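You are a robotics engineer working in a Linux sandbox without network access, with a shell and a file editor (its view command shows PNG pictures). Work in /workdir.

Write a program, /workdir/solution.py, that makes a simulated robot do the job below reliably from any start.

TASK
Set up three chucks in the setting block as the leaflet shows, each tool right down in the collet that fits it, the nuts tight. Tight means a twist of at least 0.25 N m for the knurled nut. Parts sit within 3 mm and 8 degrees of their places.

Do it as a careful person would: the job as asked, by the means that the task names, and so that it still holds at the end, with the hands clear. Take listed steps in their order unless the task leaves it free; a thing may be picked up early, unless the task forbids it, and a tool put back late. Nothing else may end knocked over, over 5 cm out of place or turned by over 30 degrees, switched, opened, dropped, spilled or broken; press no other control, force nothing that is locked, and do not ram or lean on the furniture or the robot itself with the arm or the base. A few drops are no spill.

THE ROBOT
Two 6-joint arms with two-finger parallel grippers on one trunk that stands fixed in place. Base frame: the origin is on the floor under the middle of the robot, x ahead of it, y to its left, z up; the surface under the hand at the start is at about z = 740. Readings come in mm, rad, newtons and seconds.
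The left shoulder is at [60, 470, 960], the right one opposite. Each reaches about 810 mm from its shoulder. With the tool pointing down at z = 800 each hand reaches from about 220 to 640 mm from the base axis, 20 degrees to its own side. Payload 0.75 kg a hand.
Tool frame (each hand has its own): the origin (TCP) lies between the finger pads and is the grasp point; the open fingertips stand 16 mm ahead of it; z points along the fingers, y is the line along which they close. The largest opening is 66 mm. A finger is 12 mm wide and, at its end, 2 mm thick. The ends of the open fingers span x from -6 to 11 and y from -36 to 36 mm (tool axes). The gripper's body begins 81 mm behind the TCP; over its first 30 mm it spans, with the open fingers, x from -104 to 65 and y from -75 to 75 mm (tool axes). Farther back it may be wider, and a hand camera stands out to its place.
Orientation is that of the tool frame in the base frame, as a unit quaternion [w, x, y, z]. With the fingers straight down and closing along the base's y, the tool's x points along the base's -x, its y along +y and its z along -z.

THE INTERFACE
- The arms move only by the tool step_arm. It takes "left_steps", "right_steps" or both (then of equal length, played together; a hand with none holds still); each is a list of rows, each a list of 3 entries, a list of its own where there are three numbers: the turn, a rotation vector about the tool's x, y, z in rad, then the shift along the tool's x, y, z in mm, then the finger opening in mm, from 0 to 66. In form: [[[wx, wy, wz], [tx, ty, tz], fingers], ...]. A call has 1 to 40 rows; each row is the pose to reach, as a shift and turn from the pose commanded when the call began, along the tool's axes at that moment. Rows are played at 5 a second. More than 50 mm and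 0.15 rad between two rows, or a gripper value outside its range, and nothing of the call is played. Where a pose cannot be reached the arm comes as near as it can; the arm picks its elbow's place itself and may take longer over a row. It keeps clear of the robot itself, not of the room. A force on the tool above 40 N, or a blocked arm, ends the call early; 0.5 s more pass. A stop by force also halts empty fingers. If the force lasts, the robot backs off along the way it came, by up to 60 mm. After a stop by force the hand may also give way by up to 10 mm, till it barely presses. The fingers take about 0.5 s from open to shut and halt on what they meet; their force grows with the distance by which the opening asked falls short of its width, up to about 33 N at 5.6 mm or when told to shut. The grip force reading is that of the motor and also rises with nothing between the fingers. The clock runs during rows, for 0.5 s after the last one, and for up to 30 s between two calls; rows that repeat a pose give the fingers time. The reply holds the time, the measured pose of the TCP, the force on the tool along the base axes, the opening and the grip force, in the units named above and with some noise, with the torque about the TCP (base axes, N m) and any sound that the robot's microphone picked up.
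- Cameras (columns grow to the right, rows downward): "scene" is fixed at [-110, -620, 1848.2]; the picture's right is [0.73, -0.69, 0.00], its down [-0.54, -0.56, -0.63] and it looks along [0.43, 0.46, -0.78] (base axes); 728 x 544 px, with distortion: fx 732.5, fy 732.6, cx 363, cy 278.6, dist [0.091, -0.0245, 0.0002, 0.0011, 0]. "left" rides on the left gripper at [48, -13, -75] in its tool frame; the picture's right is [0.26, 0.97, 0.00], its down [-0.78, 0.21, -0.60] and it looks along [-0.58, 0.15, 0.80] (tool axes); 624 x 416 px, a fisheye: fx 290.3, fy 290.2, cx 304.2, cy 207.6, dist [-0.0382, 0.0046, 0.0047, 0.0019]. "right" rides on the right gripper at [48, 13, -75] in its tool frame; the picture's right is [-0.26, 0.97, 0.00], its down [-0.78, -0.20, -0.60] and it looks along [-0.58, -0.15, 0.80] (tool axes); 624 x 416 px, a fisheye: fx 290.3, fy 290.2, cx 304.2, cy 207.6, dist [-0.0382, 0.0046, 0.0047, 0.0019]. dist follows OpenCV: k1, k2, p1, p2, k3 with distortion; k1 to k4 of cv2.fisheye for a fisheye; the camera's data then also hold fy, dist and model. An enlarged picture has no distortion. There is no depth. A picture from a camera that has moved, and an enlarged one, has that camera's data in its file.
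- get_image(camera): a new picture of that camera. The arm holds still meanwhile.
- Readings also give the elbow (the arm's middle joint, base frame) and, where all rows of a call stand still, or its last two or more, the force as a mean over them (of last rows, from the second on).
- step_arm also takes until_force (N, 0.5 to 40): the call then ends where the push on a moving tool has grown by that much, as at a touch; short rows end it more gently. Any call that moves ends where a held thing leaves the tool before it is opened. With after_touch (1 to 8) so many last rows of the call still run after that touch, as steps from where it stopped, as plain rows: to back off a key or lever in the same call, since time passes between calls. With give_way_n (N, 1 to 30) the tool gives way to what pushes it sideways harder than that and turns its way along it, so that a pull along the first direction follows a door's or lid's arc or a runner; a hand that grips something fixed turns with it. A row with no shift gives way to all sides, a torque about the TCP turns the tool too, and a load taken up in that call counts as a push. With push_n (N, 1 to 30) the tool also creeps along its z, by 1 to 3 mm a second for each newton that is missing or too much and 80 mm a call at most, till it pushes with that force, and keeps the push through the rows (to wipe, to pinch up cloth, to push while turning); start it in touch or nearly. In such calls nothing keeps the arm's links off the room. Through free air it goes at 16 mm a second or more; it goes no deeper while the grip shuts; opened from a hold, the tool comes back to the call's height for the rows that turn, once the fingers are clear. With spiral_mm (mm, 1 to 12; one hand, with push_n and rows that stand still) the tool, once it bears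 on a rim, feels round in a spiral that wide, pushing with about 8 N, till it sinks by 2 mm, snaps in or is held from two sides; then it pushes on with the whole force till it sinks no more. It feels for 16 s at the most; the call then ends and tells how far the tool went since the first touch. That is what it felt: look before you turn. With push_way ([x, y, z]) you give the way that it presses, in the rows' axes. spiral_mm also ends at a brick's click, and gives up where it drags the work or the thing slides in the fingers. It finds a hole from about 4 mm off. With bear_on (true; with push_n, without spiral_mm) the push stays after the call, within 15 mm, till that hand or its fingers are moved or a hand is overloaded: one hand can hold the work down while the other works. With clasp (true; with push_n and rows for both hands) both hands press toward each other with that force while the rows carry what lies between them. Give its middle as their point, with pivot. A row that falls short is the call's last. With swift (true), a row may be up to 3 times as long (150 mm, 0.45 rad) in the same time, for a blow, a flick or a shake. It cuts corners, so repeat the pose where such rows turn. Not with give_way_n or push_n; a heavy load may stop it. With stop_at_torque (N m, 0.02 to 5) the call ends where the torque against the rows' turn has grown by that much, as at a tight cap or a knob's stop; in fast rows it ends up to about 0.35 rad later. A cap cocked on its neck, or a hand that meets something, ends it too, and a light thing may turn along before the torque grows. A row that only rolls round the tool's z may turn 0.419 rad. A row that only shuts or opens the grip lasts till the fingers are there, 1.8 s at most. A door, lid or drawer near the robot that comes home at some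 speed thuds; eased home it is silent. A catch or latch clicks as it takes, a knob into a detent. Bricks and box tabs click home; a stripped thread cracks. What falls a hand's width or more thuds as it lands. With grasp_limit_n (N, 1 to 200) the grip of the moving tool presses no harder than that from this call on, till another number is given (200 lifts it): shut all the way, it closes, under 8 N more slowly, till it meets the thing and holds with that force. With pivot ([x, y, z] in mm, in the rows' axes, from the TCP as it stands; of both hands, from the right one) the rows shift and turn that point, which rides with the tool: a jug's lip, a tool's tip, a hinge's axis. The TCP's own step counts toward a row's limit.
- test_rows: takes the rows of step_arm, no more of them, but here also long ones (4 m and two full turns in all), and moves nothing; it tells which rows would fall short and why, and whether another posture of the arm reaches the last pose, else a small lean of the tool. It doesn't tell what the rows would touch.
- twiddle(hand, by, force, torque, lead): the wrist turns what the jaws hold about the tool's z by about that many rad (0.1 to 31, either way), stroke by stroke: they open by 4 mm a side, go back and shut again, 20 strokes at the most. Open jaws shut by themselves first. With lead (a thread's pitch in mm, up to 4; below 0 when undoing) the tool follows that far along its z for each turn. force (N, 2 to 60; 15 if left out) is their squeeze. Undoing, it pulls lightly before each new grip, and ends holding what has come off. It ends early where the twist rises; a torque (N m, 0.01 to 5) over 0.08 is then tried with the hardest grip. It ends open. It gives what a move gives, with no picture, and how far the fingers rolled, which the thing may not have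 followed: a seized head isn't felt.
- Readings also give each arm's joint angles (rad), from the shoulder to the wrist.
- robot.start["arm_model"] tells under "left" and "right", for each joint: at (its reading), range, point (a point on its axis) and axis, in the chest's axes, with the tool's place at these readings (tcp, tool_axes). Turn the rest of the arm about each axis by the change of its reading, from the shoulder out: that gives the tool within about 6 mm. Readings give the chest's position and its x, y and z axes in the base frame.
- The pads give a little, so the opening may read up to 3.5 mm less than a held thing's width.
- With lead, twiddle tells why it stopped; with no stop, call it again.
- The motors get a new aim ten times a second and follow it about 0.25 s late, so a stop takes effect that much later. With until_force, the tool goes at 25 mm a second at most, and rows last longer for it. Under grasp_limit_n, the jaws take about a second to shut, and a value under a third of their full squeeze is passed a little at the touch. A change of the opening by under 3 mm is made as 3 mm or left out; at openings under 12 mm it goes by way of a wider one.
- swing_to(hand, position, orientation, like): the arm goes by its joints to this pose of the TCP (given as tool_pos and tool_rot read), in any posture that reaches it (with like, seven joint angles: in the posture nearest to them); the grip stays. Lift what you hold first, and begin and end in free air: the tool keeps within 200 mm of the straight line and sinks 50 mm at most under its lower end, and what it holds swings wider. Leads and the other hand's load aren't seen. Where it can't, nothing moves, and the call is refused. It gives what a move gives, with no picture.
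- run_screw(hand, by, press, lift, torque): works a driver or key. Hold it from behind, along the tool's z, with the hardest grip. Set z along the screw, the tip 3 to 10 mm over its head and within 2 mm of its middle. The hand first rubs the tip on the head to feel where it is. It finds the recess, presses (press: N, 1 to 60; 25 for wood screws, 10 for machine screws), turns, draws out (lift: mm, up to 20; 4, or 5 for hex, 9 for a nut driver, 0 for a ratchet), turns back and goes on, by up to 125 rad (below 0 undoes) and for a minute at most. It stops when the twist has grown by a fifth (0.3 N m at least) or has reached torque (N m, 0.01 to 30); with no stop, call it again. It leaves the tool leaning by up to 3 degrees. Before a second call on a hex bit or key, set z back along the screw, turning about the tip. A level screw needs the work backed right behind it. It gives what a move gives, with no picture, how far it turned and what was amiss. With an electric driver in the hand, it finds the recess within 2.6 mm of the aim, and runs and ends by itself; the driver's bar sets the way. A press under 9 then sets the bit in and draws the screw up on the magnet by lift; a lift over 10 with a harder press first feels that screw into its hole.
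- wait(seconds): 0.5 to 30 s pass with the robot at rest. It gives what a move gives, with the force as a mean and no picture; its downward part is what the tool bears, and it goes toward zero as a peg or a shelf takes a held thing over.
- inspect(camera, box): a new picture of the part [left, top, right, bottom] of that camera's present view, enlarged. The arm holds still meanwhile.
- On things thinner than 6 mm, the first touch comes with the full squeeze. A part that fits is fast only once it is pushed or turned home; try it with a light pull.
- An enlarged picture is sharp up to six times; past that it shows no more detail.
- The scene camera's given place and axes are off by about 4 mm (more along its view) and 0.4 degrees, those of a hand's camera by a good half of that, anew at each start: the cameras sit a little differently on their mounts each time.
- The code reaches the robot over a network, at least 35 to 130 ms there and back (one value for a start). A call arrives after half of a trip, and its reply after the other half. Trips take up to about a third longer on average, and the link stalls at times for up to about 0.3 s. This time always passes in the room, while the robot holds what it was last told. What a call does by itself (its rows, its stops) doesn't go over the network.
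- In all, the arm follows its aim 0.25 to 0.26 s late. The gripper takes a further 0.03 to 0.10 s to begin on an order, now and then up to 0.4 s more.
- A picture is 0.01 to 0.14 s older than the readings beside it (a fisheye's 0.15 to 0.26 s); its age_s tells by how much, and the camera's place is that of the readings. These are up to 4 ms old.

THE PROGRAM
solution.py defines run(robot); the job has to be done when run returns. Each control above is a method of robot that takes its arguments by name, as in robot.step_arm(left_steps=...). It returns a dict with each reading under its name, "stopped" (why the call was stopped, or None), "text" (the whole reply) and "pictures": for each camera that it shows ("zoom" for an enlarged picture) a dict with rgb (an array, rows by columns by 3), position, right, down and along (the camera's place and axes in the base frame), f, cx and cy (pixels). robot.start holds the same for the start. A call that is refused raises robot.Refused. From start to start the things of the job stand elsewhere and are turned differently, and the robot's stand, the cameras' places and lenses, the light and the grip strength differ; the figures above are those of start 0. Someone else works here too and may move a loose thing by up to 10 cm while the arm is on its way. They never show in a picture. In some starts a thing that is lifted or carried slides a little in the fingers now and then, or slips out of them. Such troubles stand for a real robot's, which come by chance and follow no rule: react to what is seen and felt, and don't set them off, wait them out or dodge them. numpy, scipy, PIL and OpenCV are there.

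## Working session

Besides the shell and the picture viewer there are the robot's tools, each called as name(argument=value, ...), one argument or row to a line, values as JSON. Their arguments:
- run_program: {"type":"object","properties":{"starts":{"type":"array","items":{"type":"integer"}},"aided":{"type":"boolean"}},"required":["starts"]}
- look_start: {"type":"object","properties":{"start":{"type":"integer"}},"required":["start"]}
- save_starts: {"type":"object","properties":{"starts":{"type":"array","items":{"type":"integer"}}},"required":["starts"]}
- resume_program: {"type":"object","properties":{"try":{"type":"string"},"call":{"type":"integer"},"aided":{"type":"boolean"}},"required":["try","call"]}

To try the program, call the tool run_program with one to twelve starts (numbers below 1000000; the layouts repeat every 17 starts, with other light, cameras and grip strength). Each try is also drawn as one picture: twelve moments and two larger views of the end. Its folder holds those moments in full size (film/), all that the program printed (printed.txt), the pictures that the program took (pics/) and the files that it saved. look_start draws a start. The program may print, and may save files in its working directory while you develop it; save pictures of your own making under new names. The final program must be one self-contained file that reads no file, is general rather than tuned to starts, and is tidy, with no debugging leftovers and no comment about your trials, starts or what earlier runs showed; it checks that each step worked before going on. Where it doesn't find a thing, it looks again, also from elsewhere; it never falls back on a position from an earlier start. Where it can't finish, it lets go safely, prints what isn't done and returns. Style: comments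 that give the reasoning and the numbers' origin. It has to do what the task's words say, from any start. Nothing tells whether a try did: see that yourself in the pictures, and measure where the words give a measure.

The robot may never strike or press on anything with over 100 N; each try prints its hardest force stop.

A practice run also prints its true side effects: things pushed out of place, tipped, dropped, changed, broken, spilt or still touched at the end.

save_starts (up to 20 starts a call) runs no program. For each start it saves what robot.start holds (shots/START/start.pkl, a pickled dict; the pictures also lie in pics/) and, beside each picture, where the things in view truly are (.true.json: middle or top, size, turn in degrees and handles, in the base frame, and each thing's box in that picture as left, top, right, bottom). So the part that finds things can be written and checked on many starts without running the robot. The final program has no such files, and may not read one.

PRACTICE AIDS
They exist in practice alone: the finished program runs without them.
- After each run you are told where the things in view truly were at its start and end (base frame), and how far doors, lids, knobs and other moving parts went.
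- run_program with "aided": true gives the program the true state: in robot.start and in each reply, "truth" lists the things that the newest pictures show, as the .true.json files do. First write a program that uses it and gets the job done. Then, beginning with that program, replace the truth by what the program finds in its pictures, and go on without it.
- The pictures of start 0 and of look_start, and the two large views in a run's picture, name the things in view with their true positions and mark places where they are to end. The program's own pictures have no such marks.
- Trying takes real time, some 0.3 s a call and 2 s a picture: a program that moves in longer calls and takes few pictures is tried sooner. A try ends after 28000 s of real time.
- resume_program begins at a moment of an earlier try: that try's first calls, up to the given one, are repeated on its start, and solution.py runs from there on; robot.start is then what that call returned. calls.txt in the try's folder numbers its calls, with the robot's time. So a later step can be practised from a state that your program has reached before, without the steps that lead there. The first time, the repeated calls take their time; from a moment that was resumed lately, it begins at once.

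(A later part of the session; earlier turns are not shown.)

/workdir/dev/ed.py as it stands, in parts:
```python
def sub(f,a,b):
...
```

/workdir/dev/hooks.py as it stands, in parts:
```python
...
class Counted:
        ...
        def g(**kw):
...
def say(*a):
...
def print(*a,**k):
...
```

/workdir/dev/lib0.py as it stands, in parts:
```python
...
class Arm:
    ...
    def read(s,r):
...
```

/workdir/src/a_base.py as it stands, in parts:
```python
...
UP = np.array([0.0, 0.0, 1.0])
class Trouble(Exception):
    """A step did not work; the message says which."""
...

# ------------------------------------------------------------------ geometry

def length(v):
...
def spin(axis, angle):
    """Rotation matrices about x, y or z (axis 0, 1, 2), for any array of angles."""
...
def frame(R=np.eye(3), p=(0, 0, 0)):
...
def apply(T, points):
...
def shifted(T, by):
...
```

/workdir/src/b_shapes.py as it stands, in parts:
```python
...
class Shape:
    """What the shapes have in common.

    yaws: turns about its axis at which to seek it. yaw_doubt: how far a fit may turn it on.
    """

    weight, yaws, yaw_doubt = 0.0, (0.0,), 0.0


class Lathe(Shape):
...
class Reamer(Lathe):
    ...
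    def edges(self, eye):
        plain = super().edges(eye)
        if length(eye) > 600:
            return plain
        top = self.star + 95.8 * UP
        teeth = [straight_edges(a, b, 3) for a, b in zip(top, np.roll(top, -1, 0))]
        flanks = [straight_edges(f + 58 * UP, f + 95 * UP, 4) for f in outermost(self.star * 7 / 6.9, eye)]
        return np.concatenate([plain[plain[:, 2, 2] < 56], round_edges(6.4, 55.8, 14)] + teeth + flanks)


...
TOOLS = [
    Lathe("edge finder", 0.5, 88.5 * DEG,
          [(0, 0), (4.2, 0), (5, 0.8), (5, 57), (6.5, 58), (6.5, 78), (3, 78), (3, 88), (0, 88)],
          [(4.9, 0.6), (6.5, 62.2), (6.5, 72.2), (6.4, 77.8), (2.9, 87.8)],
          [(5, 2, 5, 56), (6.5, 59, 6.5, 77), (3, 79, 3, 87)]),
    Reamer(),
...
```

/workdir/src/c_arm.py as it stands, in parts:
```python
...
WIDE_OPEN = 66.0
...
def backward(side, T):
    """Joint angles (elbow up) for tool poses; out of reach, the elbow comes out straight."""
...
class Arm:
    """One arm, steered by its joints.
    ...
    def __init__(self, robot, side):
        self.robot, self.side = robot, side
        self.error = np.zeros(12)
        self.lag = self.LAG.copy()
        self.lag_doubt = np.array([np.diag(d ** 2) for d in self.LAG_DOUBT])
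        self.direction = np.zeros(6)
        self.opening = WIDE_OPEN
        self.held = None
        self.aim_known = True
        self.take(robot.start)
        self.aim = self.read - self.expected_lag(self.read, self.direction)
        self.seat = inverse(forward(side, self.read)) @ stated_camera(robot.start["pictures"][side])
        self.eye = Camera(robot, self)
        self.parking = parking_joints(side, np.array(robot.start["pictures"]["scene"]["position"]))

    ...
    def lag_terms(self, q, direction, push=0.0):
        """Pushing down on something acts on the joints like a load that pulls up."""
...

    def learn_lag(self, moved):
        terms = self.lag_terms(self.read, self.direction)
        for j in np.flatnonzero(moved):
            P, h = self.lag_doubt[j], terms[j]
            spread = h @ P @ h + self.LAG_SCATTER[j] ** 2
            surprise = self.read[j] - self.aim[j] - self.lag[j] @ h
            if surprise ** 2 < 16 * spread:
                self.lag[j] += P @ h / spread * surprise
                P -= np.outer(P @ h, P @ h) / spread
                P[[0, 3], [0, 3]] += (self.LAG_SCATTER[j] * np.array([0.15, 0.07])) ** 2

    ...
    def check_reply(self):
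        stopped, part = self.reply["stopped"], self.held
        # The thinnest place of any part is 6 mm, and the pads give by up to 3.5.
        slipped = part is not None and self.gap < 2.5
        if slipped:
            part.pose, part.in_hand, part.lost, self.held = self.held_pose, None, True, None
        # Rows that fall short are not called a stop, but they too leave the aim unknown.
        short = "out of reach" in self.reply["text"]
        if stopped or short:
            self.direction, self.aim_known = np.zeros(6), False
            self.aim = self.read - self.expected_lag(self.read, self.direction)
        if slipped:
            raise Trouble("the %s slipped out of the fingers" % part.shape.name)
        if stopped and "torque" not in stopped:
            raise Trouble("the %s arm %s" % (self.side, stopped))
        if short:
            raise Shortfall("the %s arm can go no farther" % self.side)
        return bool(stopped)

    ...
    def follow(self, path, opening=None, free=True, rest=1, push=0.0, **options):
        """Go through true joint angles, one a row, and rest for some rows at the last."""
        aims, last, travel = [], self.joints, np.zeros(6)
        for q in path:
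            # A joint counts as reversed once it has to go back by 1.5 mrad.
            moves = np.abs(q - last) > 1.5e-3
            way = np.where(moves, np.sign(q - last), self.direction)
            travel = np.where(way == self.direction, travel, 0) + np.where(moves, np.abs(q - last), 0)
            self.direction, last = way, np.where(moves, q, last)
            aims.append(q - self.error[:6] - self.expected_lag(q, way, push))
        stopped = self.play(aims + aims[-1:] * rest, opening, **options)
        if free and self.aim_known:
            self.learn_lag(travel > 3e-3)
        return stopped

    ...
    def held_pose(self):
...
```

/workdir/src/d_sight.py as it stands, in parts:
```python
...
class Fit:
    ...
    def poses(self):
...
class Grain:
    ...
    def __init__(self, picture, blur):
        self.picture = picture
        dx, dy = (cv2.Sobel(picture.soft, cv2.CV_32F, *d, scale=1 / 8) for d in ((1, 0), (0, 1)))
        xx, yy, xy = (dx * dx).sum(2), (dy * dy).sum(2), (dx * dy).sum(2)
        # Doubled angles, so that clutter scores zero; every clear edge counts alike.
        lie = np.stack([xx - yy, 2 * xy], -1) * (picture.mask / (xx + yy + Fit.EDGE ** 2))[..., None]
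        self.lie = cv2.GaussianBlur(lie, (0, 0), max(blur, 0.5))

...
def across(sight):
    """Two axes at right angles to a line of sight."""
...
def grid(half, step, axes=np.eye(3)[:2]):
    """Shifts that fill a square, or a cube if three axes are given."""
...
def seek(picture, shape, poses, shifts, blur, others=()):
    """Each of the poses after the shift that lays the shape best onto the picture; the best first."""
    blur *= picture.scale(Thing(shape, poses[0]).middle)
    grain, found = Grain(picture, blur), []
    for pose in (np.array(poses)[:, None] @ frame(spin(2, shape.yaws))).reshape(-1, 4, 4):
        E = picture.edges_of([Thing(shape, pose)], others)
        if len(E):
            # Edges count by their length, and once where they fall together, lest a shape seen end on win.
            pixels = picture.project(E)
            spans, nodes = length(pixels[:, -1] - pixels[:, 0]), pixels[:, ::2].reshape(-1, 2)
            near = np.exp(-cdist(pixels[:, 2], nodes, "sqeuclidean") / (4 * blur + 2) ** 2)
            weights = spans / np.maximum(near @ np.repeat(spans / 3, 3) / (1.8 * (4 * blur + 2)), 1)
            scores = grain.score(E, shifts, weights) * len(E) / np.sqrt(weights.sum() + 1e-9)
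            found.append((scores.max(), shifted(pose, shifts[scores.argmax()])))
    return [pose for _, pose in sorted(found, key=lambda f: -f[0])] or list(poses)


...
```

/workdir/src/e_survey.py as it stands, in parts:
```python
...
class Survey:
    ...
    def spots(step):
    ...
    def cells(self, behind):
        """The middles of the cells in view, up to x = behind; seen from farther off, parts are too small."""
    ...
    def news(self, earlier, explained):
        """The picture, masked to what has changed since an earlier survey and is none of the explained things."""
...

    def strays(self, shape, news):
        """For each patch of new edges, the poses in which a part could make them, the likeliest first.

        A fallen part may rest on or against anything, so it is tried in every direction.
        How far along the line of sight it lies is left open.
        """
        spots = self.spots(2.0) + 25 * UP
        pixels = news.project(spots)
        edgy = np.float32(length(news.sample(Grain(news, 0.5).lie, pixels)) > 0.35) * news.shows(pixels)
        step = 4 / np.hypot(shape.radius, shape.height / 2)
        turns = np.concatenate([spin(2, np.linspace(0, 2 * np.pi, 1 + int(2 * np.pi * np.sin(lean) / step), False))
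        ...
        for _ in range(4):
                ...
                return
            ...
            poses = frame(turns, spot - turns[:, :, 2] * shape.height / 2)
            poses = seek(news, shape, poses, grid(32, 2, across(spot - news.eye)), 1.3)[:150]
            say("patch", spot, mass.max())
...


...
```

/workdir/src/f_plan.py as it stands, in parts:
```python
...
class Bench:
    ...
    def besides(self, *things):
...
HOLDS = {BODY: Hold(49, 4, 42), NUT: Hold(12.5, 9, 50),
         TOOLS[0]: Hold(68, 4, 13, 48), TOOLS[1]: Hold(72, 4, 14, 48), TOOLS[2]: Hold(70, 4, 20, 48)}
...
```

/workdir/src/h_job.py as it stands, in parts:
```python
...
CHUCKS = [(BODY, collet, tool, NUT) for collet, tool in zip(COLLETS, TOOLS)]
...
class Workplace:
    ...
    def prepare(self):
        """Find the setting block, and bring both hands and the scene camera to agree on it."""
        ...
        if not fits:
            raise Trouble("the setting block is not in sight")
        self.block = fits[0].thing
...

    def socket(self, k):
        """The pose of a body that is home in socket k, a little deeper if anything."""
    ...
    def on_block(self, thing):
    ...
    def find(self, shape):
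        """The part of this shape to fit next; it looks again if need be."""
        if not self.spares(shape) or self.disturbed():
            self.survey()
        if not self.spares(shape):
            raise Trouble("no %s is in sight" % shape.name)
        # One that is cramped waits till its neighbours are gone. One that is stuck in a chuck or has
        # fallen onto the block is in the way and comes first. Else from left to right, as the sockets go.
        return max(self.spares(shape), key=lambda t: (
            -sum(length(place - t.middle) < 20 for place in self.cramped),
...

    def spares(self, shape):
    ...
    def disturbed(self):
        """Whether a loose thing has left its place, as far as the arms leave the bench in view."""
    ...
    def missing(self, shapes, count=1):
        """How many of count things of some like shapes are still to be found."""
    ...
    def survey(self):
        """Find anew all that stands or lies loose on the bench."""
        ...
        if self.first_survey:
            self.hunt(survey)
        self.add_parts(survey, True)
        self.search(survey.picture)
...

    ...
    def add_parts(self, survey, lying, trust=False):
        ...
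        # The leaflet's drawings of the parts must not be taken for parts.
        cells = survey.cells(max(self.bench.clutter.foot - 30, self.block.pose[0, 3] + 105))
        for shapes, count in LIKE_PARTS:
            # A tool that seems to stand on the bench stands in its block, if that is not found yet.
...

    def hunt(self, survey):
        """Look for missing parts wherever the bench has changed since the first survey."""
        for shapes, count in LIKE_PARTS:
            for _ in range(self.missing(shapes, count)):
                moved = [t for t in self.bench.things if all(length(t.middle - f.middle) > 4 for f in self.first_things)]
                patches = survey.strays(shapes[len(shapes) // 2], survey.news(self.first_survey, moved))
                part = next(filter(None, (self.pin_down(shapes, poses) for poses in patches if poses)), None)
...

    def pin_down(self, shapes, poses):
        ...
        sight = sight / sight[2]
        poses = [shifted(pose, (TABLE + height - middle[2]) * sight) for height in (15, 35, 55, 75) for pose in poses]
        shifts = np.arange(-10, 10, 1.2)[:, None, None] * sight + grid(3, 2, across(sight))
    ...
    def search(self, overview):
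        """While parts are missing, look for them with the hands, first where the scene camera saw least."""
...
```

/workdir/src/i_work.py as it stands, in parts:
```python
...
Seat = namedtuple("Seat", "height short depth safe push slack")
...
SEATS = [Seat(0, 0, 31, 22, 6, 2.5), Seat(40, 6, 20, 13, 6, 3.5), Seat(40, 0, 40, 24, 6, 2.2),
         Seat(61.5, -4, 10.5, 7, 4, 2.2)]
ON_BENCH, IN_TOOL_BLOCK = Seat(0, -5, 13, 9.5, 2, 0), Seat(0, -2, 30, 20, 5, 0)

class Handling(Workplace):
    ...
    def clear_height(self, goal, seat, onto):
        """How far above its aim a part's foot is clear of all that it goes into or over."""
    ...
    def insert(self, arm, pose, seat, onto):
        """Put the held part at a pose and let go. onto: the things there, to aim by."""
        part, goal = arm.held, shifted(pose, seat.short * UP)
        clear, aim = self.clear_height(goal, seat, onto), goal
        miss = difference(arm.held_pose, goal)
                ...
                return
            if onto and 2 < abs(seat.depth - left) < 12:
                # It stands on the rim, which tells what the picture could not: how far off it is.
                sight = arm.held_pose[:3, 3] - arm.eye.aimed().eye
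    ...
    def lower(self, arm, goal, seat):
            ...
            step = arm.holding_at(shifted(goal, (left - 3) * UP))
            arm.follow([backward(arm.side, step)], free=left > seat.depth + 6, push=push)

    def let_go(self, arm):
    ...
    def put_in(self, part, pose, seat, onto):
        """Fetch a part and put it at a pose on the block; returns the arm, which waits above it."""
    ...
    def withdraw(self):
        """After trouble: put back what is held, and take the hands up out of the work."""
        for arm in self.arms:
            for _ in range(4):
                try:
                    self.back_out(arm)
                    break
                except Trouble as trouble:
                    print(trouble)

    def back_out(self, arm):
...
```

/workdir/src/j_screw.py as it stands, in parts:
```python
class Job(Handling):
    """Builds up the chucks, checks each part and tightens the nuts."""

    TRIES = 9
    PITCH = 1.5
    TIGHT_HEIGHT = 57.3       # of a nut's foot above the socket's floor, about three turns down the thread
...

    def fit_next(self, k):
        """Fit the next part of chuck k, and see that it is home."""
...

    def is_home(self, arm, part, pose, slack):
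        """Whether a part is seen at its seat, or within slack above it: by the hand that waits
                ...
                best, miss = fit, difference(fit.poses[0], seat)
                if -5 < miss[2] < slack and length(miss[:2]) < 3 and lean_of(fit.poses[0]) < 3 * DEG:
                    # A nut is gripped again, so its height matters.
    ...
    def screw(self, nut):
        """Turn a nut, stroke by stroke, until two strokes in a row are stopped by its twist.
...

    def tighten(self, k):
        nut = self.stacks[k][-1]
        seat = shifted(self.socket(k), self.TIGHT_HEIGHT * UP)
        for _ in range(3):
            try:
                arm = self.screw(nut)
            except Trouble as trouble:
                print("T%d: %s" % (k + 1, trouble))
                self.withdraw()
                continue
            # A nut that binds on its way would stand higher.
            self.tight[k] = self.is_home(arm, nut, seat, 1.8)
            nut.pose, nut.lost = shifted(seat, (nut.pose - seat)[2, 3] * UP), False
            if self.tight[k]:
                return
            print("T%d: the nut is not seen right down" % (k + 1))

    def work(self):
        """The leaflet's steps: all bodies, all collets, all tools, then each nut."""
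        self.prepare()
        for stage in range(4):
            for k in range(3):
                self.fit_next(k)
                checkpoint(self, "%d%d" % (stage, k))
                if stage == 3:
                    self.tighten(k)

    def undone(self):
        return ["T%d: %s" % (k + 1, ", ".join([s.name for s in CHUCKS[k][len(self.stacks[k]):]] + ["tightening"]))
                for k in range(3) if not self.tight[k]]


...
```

```bash
cd /workdir; sed -n '384,412p;461,480p;552,580p' runs/037_start45/out.txt | cut -c1-200; grep -n "DROP\|PRINT\|close\|survey\|patch\|GONE" runs/037_start46/out.txt | tail -22 | cut -c1-150
```

```text
[475 654] gap 49.5 22.1
[476 654] in hand knurled nut True [ 0.4  1.  -0.2 -0.  -0.   0. ] 39/47 [ 0.4  1.7 -0.3  1.8  0.  -0. ] 40/48 [ 0.4  1.7 -0.3  1.8  0.  -0. ] 40/48
[478 656] in hand knurled nut False [ 0.4 -0.  -0.1 -0.  -0.  -0. ] 36/46 [ 0.3 -0.  -0.1 -0.  -0.  -0. ] 36/46 [ 0.4 -0.  -0.1 -0.  -0.  -0. ] 36/46
[478 656] turn cost 0.04481377847480983
[481 662] in hand knurled nut False [ 0.  -0.  -0.1 -0.   0.1 -0. ] 30/45 [ 0.2 -0.  -0.3 -0.   0.1 -0. ] 32/46 [ 0.7  0.  -0.7 -0.   0.  -0. ] 33/48
[483 664] in hand knurled nut False [ 0.1 -0.  -0.1 -0.  -0.1 -0. ] 33/48 [ 0.3 -0.1 -0.2 -0.1 -0.2 -0. ] 34/48 [ 0.3 -0.1 -0.2 -0.1 -0.2 -0. ] 34/48
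[483 664] align [-0.19 -0.61 -0.07  0.   -0.03  0.04] 137 190
[484 667] DROP knurled nut [548.78 -86.12 848.98]
[488 672] in hand knurled nut False [ 0.1 -0.   0.2 -0.   0.  -0. ] 4/8 [ 1.2 -0.2 -2.7 -0.  -2.2 -0. ] 6/10 [ 1.2 -0.2 -2.7 -0.  -2.2 -0. ] 6/10
[488 672] PRINT T1: the knurled nut is not seen in the fingers
[492 680] in hand knurled nut False [-0.1  0.  -0.1  0.   0.   0. ] 4/8 [-1.8  0.1 -1.4 -0.   4.   0. ] 6/8 [-1.8  0.1 -1.4 -0.   4.   0. ] 6/8
[493 682]   lower [18.79  5.2  53.81  2.21 -3.5   0.47] 0.0 [2.9, -3.2, 21.4]
[494 683]   lower [ 0.72  0.76 52.42  0.09 -0.25 -0.06] 0 [3.1, 2.9, -0.4]
[495 684]   lower [ 0.88  0.96 52.48  0.23 -0.35  0.24] 0 [1.4, -0.6, 7.3]
[496 685]   lower [ 1.06  1.18 52.45  0.13 -0.29  0.02] 0.0 [-1.7, -3.2, 4.6]
[497 686]   lower [ 1.57  1.3  52.07  0.12 -0.5   0.47] 0.0 [2.5, 1.8, 6.5]
[498 687]   lower [ 1.62  1.25 52.09  0.1  -0.56  0.56] 0.0 [2.9, 1.3, 7.9]
[499 688]   lower [ 1.51  1.24 52.09  0.1  -0.55  0.57] 0.0 [1.3, 0.0, 9.6]
[500 689]   lower [ 1.49  1.14 51.97  0.1  -0.53  0.55] 0.0 [1.8, 0.7, 8.1]
[501 690]   lower [ 1.12  0.41 52.03  0.28 -0.2  -0.06] 0.0 [1.1, -0.9, 9.5]
[502 691]   lower [ 0.97  0.37 52.04  0.23 -0.16 -0.02] 0.0 [0.2, -1.5, 8.2]
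[503 693]   lower [-0.01 -2.93 19.63 -0.04  0.27 -0.28] 0.0 [1.4, 0.3, 4.1]
[504 694]   lower [ 0.64 -1.62 15.05 -0.03  0.22 -0.13] 0 [-2.8, -3.5, 3.2]
[505 695]   lower [ 0.7  -1.52 10.91  0.01  0.21 -0.01] 0 [-0.4, -2.8, 3.6]
[506 696]   lower [ 0.81 -1.22  7.6   0.08  0.13 -0.1 ] 0 [0.0, -1.5, 2.3]
[507 697]   lower [ 0.66 -0.88  3.54  0.06  0.25  0.01] 0 [-1.1, -2.1, 3.4]
[508 698]   lower [ 0.73 -0.95  0.78  0.07  0.24 -0.12] 0 [-3.5, -3.5, 6.6]
[509 699]   lower [ 1.52 -0.18  0.7   0.04  0.02  0.03] 0 [-5.2, -4.9, 9.6]
[510 700]   lower [ 1.82 -0.3   0.72 -0.07 -0.42 -0.23] 1.5 [0.0, -2.8, 14.3]
[620 1009] locate knurled nut [ 0.31 -0.77  0.09] 40 47
[622 1011] locate knurled nut [-0.27 -0.46 -0.13] 38 47
[623 1013]   reach [0.24 1.04 2.01]
[624 1014] gap 49.1 22.1
[625 1014] in hand knurled nut True [-0.3 -0.5 -0.3 -0.1  0.1 -0. ] 42/48 [-0.3 -0.5 -0.3 -0.1  0.1 -0. ] 42/48 [-0.3 -0.5 -0.3 -0.1  0.1 -0. ] 42/48
[627 1016] in hand knurled nut False [ 0.3 -0.  -0.1 -0.  -0.  -0. ] 42/48 [ 0.3 -0.  -0.1 -0.  -0.  -0. ] 42/48 [ 0.3 -0.  -0.1 -0.  -0.  -0. ] 42/48
[627 1016] turn cost 0.051534828635625765
[630 1023] in hand knurled nut False [-0.2 -0.  -0.2 -0.   0.1 -0. ] 42/48 [-0.  -0.  -0.2 -0.   0.  -0. ] 42/48 [-0.2 -0.  -0.2 -0.   0.1 -0. ] 42/48
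[632 1025] in hand knurled nut False [-0.1 -0.  -0.1  0.   0.1 -0. ] 41/48 [-0.1 -0.  -0.1  0.   0.1 -0. ] 41/48 [-0.1 -0.  -0.1  0.   0.1 -0. ] 41/48
[632 1025] align [ 0.23 -0.05  0.05  0.01  0.02 -0.03] 76 198
[634 1029] in hand knurled nut False [-0.2 -0.   0.2 -0.   0.4 -0. ] 35/40 [-0.2 -0.   0.2 -0.   0.4 -0. ] 35/40 [-0.2 -0.   0.2 -0.   0.4 -0. ] 35/40
[634 1029] align [ 1.1  -0.1   0.22  0.01  0.01 -0.01] 48 108
[634 1029]   lower [ 0.26  1.94 28.4   0.61 -0.31  0.1 ] 0.0 [-1.8, -0.8, 5.0]
[635 1030]   lower [ 0.41  1.47 28.02  0.26 -0.15  0.15] 0 [-2.7, -3.1, 0.0]
[636 1031]   lower [ 0.76  1.03 27.64  0.03 -0.56  0.2 ] 0.0 [0.3, 2.0, 7.1]
[637 1032]   lower [ 0.77  0.99 27.73  0.03 -0.56  0.18] 0.0 [-1.1, 1.4, 5.8]
[638 1033]   lower [ 0.83  1.01 27.73  0.   -0.48  0.43] 0.0 [-1.0, -0.6, 6.9]
[639 1034]   lower [ 0.71  0.87 27.72  0.05 -0.38  0.36] 0.0 [-0.4, 0.1, 6.5]
[640 1035]   lower [ 0.8   1.   27.83  0.12 -0.37  0.35] 0.0 [-1.7, -2.9, 4.8]
[641 1036]   lower [ 0.8   1.04 27.84  0.27 -0.31  0.2 ] 0.0 [-0.8, -0.4, 6.8]
[706 1102]   lower [ 0.88  0.16 28.15  0.38 -0.55 -0.02] 0.0 [5.7, 4.4, 14.1]
[707 1103]   lower [ 1.    0.3  28.    0.3  -0.19 -0.46] 0.0 [-0.4, -1.0, 11.9]
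[708 1104]   lower [ 0.94  0.16 27.85  0.39 -0.36  0.27] 0.0 [2.5, 0.6, 15.4]
[709 1105]   lower [ 0.9   0.41 27.75  0.28  0.01 -0.03] 0.0 [-0.9, -2.4, 13.3]
[710 1106]   lower [ 0.98  0.27 27.66  0.43 -0.29  0.23] 0.0 [0.4, 0.6, 15.9]
[711 1107]   lower [ 0.98  0.39 27.6   0.19 -0.27 -0.24] 0.0 [-2.2, -2.4, 12.9]
[712 1108]   lower [ 1.04  0.29 27.65  0.27 -0.09  0.23] 0.0 [-0.6, -1.1, 16.6]
[712 1108] PRINT T1: the knurled nut does not go in
[716 1118] in hand knurled nut False [-0.2  0.   0.4 -0.  -0.5  0. ] 39/48 [-0.2  0.   0.4 -0.  -0.5  0. ] 39/48 [-0.2  0.   0.4 -0.  -0.5  0. ] 39/48
[717 1119]   lower [-8.88 -3.16 10.98 -0.38  2.49 -0.86] 0.0 [-5.0, -5.9, 10.1]
[718 1120] !! stopped in row 2 (right hand): the force on the tool passed its limit at 40 N (the readings are from after the stop); the commanded pose is now the measured one None
[718 1120] PRINT the right arm stopped in row 2 (right hand): the force on the tool passed its limit at 40 N (the readings are from after the stop); the commanded pose is now the measured one
[718 1120]   lower [-6.22  0.28 10.76  0.73  1.41 -0.13] 0.0 [0.9, 2.3, 1.1]
[719 1122]   lower [-3.11  1.81 10.    0.52  0.12  0.61] 0 [-8.6, -8.3, 19.5]
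[720 1122]   lower [-2.83  2.1   9.98  0.53  0.11  0.61] 1.5 [-9.6, -6.9, 18.4]
[721 1124]   lower [-1.21 -2.85 19.8  -0.71 -0.07 -0.17] 0.0 [2.0, 1.0, -4.6]
[722 1125]   lower [-1.77 -1.14 12.65 -0.19  0.5  -0.07] 0 [-1.8, -0.1, 0.2]
[723 1126]   lower [ 0.7  -0.46 10.02  0.21 -0.06 -0.  ] 0 [-5.8, -5.3, 10.7]
[724 1127]   lower [ 1.48  0.33  9.88  0.48 -0.42  0.16] 0 [-7.9, -8.1, 17.0]
[725 1128]   lower [ 1.58  0.39  9.94  0.14 -0.4   0.31] 1.5 [-6.6, -7.8, 19.1]
[726 1129]   lower [-2.18 -1.57 20.75 -0.34  0.07  0.06] 0.0 [1.3, 1.3, -3.8]
[727 1130]   lower [-1.14  0.03 14.63  0.11  0.46 -0.03] 0 [-1.1, -1.6, -0.8]
[728 1132]   lower [ 0.69 -1.24  9.94 -0.16 -0.18 -0.08] 0 [-3.8, -3.0, 7.6]
[729 1132]   lower [ 1.64  0.03  9.88  0.71 -0.28 -0.01] 0 [-5.4, -8.4, 15.9]
[730 1134]   lower [ 1.73 -0.02  9.77  0.42 -0.11  0.23] 1.5 [-6.6, -9.0, 21.2]
[731 1135]   lower [-0.91 -3.39 20.59 -0.59 -0.04  0.04] 0.0 [1.6, 1.0, -5.2]
[732 1136]   lower [-2.12 -1.78 12.58 -0.45  0.51  0.01] 0 [-2.2, -0.3, 0.1]
[733 1137]   lower [ 0.03  0.2   9.76  0.03 -0.09 -0.06] 0 [-5.9, -6.0, 12.6]
[734 1138]   lower [ 0.61  0.63  9.81  0.22 -0.35  0.1 ] 0 [-7.2, -9.1, 18.6]
164:[258 473] patch [593.   1. 765.] 0.19479325
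165:[258 473] patch [615.  71. 765.] 0.16922283
166:[261 481] close medium collet [611.55  65.71 787.17] 67 21 92
167:[263 485] close small collet [604.12  33.94 806.43] 68 29 89
168:[266 503] close small collet [ 333.36 -177.16  755.62] 80 35 67
169:[269 510] close small collet [ 334.86 -173.77  754.65] 77 58 77
171:[269 510] survey [('tool blo', 529.0, -267.0), ('chuck bl', 548.0, 64.0), ('large co', 335.0, -174.0, 'lying')]
268:[384 662] DROP reamer [ 485.57 -259.8   832.42]
269:[386 664] PRINT T2: the reamer slipped out of the fingers
270:[393 669] patch [531. 287. 765.] 0.34091604
271:[393 669] patch [ 509. -181.  765.] 0.2420839
272:[395 704] close reamer [ 474.3  -274.78  815.28] 150 15 59
273:[397 711] close reamer [ 479.24 -263.44  805.53] 141 19 46
274:[397 711] patch [593.   1. 765.] 0.19030972
275:[397 711] patch [617.  73. 765.] 0.1814207
276:[400 751] close reamer [394.08 242.66 747.04] 91 30 55
277:[403 756] close reamer [410.32 231.69 747.99] 91 31 55
293:    self.survey()
295:  File "solution.py", line 1610, in survey
296:    self.search(survey.picture)
299:    self.add_blocks(survey)
302:    things += survey.tools_in(tool_block, [tool for tool in TOOLS if self.missing([tool])])
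```

```bash
cd /workdir; cat > /tmp/e11.py <<'EOF'
import sys,re;sys.path.insert(0,'dev')
from ed import sub
def between(f,a,b,new):
    s=open(f).read();i=s.index(a);j=s.index(b,i) if b else len(s);open(f,'w').write(s[:i]+new+s[j:])
sub('src/a_base.py','''# ------------------------------------------------------------------ geometry''','''class Hopeless(Exception):
    """Trying again would not help."""


# ------------------------------------------------------------------ geometry''')
sub('src/c_arm.py','''        # The thinnest place of any part is 6 mm, and the pads give by up to 3.5.
        slipped = part is not None and self.gap < 2.5
''','''        # The thinnest place of any part is 6 mm, and the pads give by up to 3.5. A part that
        # slides is at most 10 mm thinner; a nut that slips leaves the fingers on its tool.
        slipped = part is not None and self.gap < max(2.5, HOLDS[part.shape].width - 14)
''')
sub('src/c_arm.py','''    def learn_lag(self, moved):
        terms = self.lag_terms(self.read, self.direction)
        for j in np.flatnonzero(moved):
''','''    def learn_lag(self):
        """To be called after a move that nothing has hindered."""
        terms = self.lag_terms(self.read, self.direction)
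        for j in np.flatnonzero(self.moved & self.aim_known):
''')
sub('src/c_arm.py','''        if free and self.aim_known:
            self.learn_lag(travel > 3e-3)
''','''        self.moved = travel > 3e-3
        if free:
            self.learn_lag()
''')
sub('src/c_arm.py','''        self.direction = np.zeros(6)
        self.opening = WIDE_OPEN
''','''        self.direction, self.moved = np.zeros(6), np.zeros(6, bool)
        self.opening = WIDE_OPEN
''')
sub('src/i_work.py','''            arm.follow([backward(arm.side, step)], free=left > seat.depth + 6, push=push)
''','''            arm.follow([backward(arm.side, step)], free=False, push=push)
            if seat.depth + 3 < arm.held_pose[2, 3] - goal[2, 3] < left - 1.5:
                arm.learn_lag()
''')
sub('src/i_work.py','''            if onto and 2 < abs(seat.depth - left) < 12:
''','''            blocked += left > seat.depth + 12
            if blocked == 2:
                break
            if onto and 2 < abs(seat.depth - left) < 12:
''')
sub('src/i_work.py','clear, aim = self.clear_height(goal, seat, onto), goal','clear, aim, blocked = self.clear_height(goal, seat, onto), goal, 0')
sub('src/i_work.py','ON_BENCH, IN_TOOL_BLOCK = Seat(0, -5, 13, 9.5, 2, 0)','ON_BENCH, IN_TOOL_BLOCK = Seat(0, -5, 14, 17, 2, 0)')
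sub('src/d_sight.py','max(blur, 0.5))','float(np.clip(blur, 0.5, 20)))')
sub('src/d_sight.py','''    for pose in (np.array(poses)[:, None] @ frame(spin(2, shape.yaws))).reshape(-1, 4, 4):
''','''    yaws = shape.yaws if length(picture.eye - poses[0][:3, 3]) < shape.NEAR else [0.0]
    for pose in (np.array(poses)[:, None] @ frame(spin(2, yaws))).reshape(-1, 4, 4):
''')
sub('src/b_shapes.py','''    weight, yaws, yaw_doubt = 0.0, (0.0,), 0.0
''','''    weight, yaws, yaw_doubt = 0.0, (0.0,), 0.0
    NEAR = 600.0          # only a camera nearer than this makes out a reamer's teeth
''')
sub('src/b_shapes.py','if length(eye) > 600:','if length(eye) > self.NEAR:')
sub('src/e_survey.py','''    def strays(self, shape, news):''','''    def strays(self, shape, news, last_seen):''')
sub('src/e_survey.py','''        for _ in range(4):
            mass = cv2.GaussianBlur(edgy, (0, 0), 8)
            if mass.max() < 0.04:
                return
            spot = spots.reshape(-1, 3)[mass.argmax()]
''','''        # Most parts come to rest within a hand's length of where they fell.
        near = 1 / (1 + (length((spots - last_seen)[..., :2]) / 150) ** 2)
        for _ in range(6):
            mass = cv2.GaussianBlur(edgy, (0, 0), 8)
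            if mass.max() < 0.04:
                return
            spot = spots.reshape(-1, 3)[np.argmax(mass * near * (mass >= 0.04))]
''')
sub('src/e_survey.py','grid(32, 2, across(spot - news.eye))','grid(shape.height / 2 + 8, 2, across(spot - news.eye))')
sub('src/h_job.py','''            self.hunt(survey)
''','''            self.hunt(survey, before.besides(*kept))
''')
sub('src/h_job.py','''    def hunt(self, survey):
        """Look for missing parts wherever the bench has changed since the first survey."""
''','''    def hunt(self, survey, gone):
        """Look for missing parts wherever the bench has changed since the first survey. gone: as last seen."""
''')
sub('src/h_job.py','''            for _ in range(self.missing(shapes, count)):
''','''            for part in [t for t in gone if t.shape in shapes][:self.missing(shapes, count)]:
''')
sub('src/h_job.py','survey.news(self.first_survey, moved))','survey.news(self.first_survey, moved), part.middle)')
sub('src/h_job.py','for height in (15, 35, 55, 75) for','for height in range(15, 96, 20) for')
sub('src/h_job.py','''        cells = survey.cells(max(self.bench.clutter.foot - 30, self.block.pose[0, 3] + 105))
''','''        cells = list(survey.cells(max(self.bench.clutter.foot - 30, self.block.pose[0, 3] + 105)))
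        if self.first_survey and not lying:
            cells += [apply(t.pose, (0, y, t.shape.height)) for t in things if isinstance(t.shape, Slab)
                      for y in np.linspace(-0.8, 0.8, 6) * t.shape.half[1]]
''')
sub('src/h_job.py','''        if not self.spares(shape) or self.disturbed():
            self.survey()
        if not self.spares(shape):
            raise Trouble("no %s is in sight" % shape.name)
''','''        if not self.spares(shape) or self.disturbed():
            self.survey()
        if not self.spares(shape):
            self.survey()
        if not self.spares(shape):
            raise Hopeless("no %s is in sight" % shape.name)
''')
sub('src/h_job.py','raise Trouble("the setting block is not in sight")','raise Hopeless("the setting block is not in sight")')
between('src/j_screw.py','    def fit_next(self','    def is_home','''    def seat(self, k, level):
        return shifted(self.socket(k), SEATS[level].height * UP)

    def fit_next(self, k):
        """Fit the next part of chuck k, and see that it is home."""
        stack = self.stacks[k]
        part, pose, seat = self.find(CHUCKS[k][len(stack)]), self.seat(k, len(stack)), SEATS[len(stack)]
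        arm = self.put_in(part, pose, seat, [self.block] + stack)
        if not self.is_home(arm, part, pose, seat.slack):
            raise Trouble("the %s is not home" % part.shape.name)
        stack.append(part)

    def take_stock(self, k):
        """After trouble at chuck k: a part that slipped may have fallen into place, or the last one come out."""
        stack = self.stacks[k]
        level = len(stack)
        for part in [t for t in self.bench.things if t.lost and t.shape in CHUCKS[k][level:level + 1]]:
            if length((part.pose - self.socket(k))[:2, 3]) < 25:
                if self.is_home(None, part, self.seat(k, level), SEATS[level].slack):
                    stack.append(part)
        # Under a part that is stuck half way, the last one is hidden and can't have come out.
        if len(stack) == level > 1 and not any(self.on_block(t) for shape in CHUCKS[k] for t in self.spares(shape)):
            if not self.is_home(None, stack[-1], self.seat(k, level - 1), SEATS[level - 1].slack + 1):
                print("T%d: the %s has come out" % (k + 1, stack.pop().shape.name))

''')
sub('src/j_screw.py','if -5 < miss[2] < slack','if -6.5 < miss[2] < slack')
sub('src/j_screw.py','''    TRIES = 9
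''','''    SETBACKS = 25             # it gives up after so many
''')
between('src/j_screw.py','    def tighten(self','    def undone','''    def tighten(self, k):
        nut, seat = self.stacks[k][-1], shifted(self.socket(k), self.TIGHT_HEIGHT * UP)
        # A nut that binds on its way would stand higher.
        self.tight[k] = self.is_home(self.screw(nut), nut, seat, 1.8)
        if not self.tight[k]:
            raise Trouble("the nut is not seen right down")

    def work(self):
        """The leaflet's steps: all bodies, all collets, all tools, then each nut."""
        self.prepare()
        setbacks, unsure = 0, None
        while not all(self.tight):
            try:
                if unsure is not None:
                    self.take_stock(unsure)
                    unsure = None
                k = min(range(3), key=lambda k: (self.tight[k], min(len(self.stacks[k]), 3)))
                if len(self.stacks[k]) < 4:
                    self.fit_next(k)
                else:
                    self.tighten(k)
            except Trouble as trouble:
                print("T%d: %s" % (k + 1, trouble))
                if any(length((arm.pose - self.socket(k))[:2, 3]) < 120 for arm in self.arms):
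                    unsure = k
                self.withdraw()
                setbacks += 1
                if setbacks == self.SETBACKS:
                    raise Hopeless("too much has gone wrong") from None

''')
sub('src/j_screw.py','''    except Trouble as trouble:
        print("Giving up:", trouble)
''','''    except Exception as reason:       # whatever it is, the hands have to let go and clear the work
        say(traceback.format_exc())
        print("Giving up:", reason)
''')
EOF
python3 /tmp/e11.py
cat > dev/x31.py <<'EOF'
# drop test: lets go of some parts at random moments of their carriage; no tightening
_rng=[None];_plan={};_play3=Arm.play
def _drop(s,aims,opening=None,**o):
    if _rng[0] is None:
        _rng[0]=g=np.random.default_rng(int(s.robot.start['pictures']['scene']['position'][0]*10)%9973)
        for kind in ('body','collet','tool','nut'):_plan[kind]=[int(g.integers(1,7)),2]
    p=s.held
    if p and len(aims)>=4 and s.opening==0:
        kind='tool' if p.shape in TOOLS else p.shape.name.split()[-1];c=_plan[kind];c[0]-=1
        if c[0]==0:
            c[1]-=1;c[0]=int(_rng[0].integers(5,10))*c[1]
            k=int(_rng[0].integers(2,len(aims)));_play3(s,aims[:k],opening,**o);say('DROP',p.shape.name,s.held_pose[:3,3])
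            s.held=None;_play3(s,[aims[k]],s.gap+6);_play3(s,[aims[k]],0);s.held=p;s.check_reply()
    return _play3(s,aims,opening,**o)
Arm.play=_drop
def _t(s,k):s.tight[k]=True
Job.tighten=_t
EOF
python3 dev/build.py dev/x31.py; cat > dev/ev.sh <<'EOF'
#!/bin/bash
# events of a try
grep "DROP\|PRINT\|close\|survey\|patch\|GONE\|relay\|Error\|real\|!! [^s]\|!! .*force on\|search.*(" $1/out.txt | sed 's/array//g; s/np.float64//g; s/np.True_/U/g; s/np.False_/L/g; s/(the readings.*//' | cut -c1-${2:-130}
EOF
chmod +x dev/ev.sh
```

```text
(no output)
```

```bash
cd /workdir; wc -l src/*.py solution.py; cat dev/build.py; cat dev/x31.py; ls runs | tail -12
```

```text
   112 src/a_base.py
   300 src/b_shapes.py
   306 src/c_arm.py
   328 src/d_sight.py
   243 src/e_survey.py
   139 src/f_plan.py
    91 src/g_calibrate.py
   337 src/h_job.py
   257 src/i_work.py
   172 src/j_screw.py
  2399 solution.py
  4684 total
import sys,glob,base64,zlib
def build(extra=None,cp=None,out='/workdir/solution.py',dev=True):
    s=''.join(open(f).read() for f in sorted(glob.glob('/workdir/src/*.py')))
    if dev:s+='\n\n'+open('/workdir/dev/hooks.py').read()
    if cp:s+='\nCP=zlib.decompress(base64.b64decode(%r))\n'%base64.b64encode(zlib.compress(open(cp,'rb').read()))
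    elif dev:s+='\nCP=None\n'
    for e in extra or ():s+='\n\n'+open(e).read()
    open(out,'w').write(s.rstrip()+'\n');compile(s,'solution.py','exec')
if __name__=='__main__':
    a=sys.argv[1:]
    if a and a[0]=='final':build(dev=False)
    else:build([x for x in a if x.endswith('.py')],([x for x in a if x.endswith('.pkl')]+[None])[0])
# drop test: lets go of some parts at random moments of their carriage; no tightening
_rng=[None];_plan={};_play3=Arm.play
def _drop(s,aims,opening=None,**o):
    if _rng[0] is None:
        _rng[0]=g=np.random.default_rng(int(s.robot.start['pictures']['scene']['position'][0]*10)%9973)
        for kind in ('body','collet','tool','nut'):_plan[kind]=[int(g.integers(1,7)),2]
    p=s.held
    if p and len(aims)>=4 and s.opening==0:
        kind='tool' if p.shape in TOOLS else p.shape.name.split()[-1];c=_plan[kind];c[0]-=1
        if c[0]==0:
            c[1]-=1;c[0]=int(_rng[0].integers(5,10))*c[1]
            k=int(_rng[0].integers(2,len(aims)));_play3(s,aims[:k],opening,**o);say('DROP',p.shape.name,s.held_pose[:3,3])
            s.held=None;_play3(s,[aims[k]],s.gap+6);_play3(s,[aims[k]],0);s.held=p;s.check_reply()
    return _play3(s,aims,opening,**o)
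Arm.play=_drop
def _t(s,k):s.tight[k]=True
Job.tighten=_t
034_start42
035_start0
035_start23
035_start41
035_start7
036_start0
036_start23
036_start7
037_start43
037_start44
037_start45
037_start46
```

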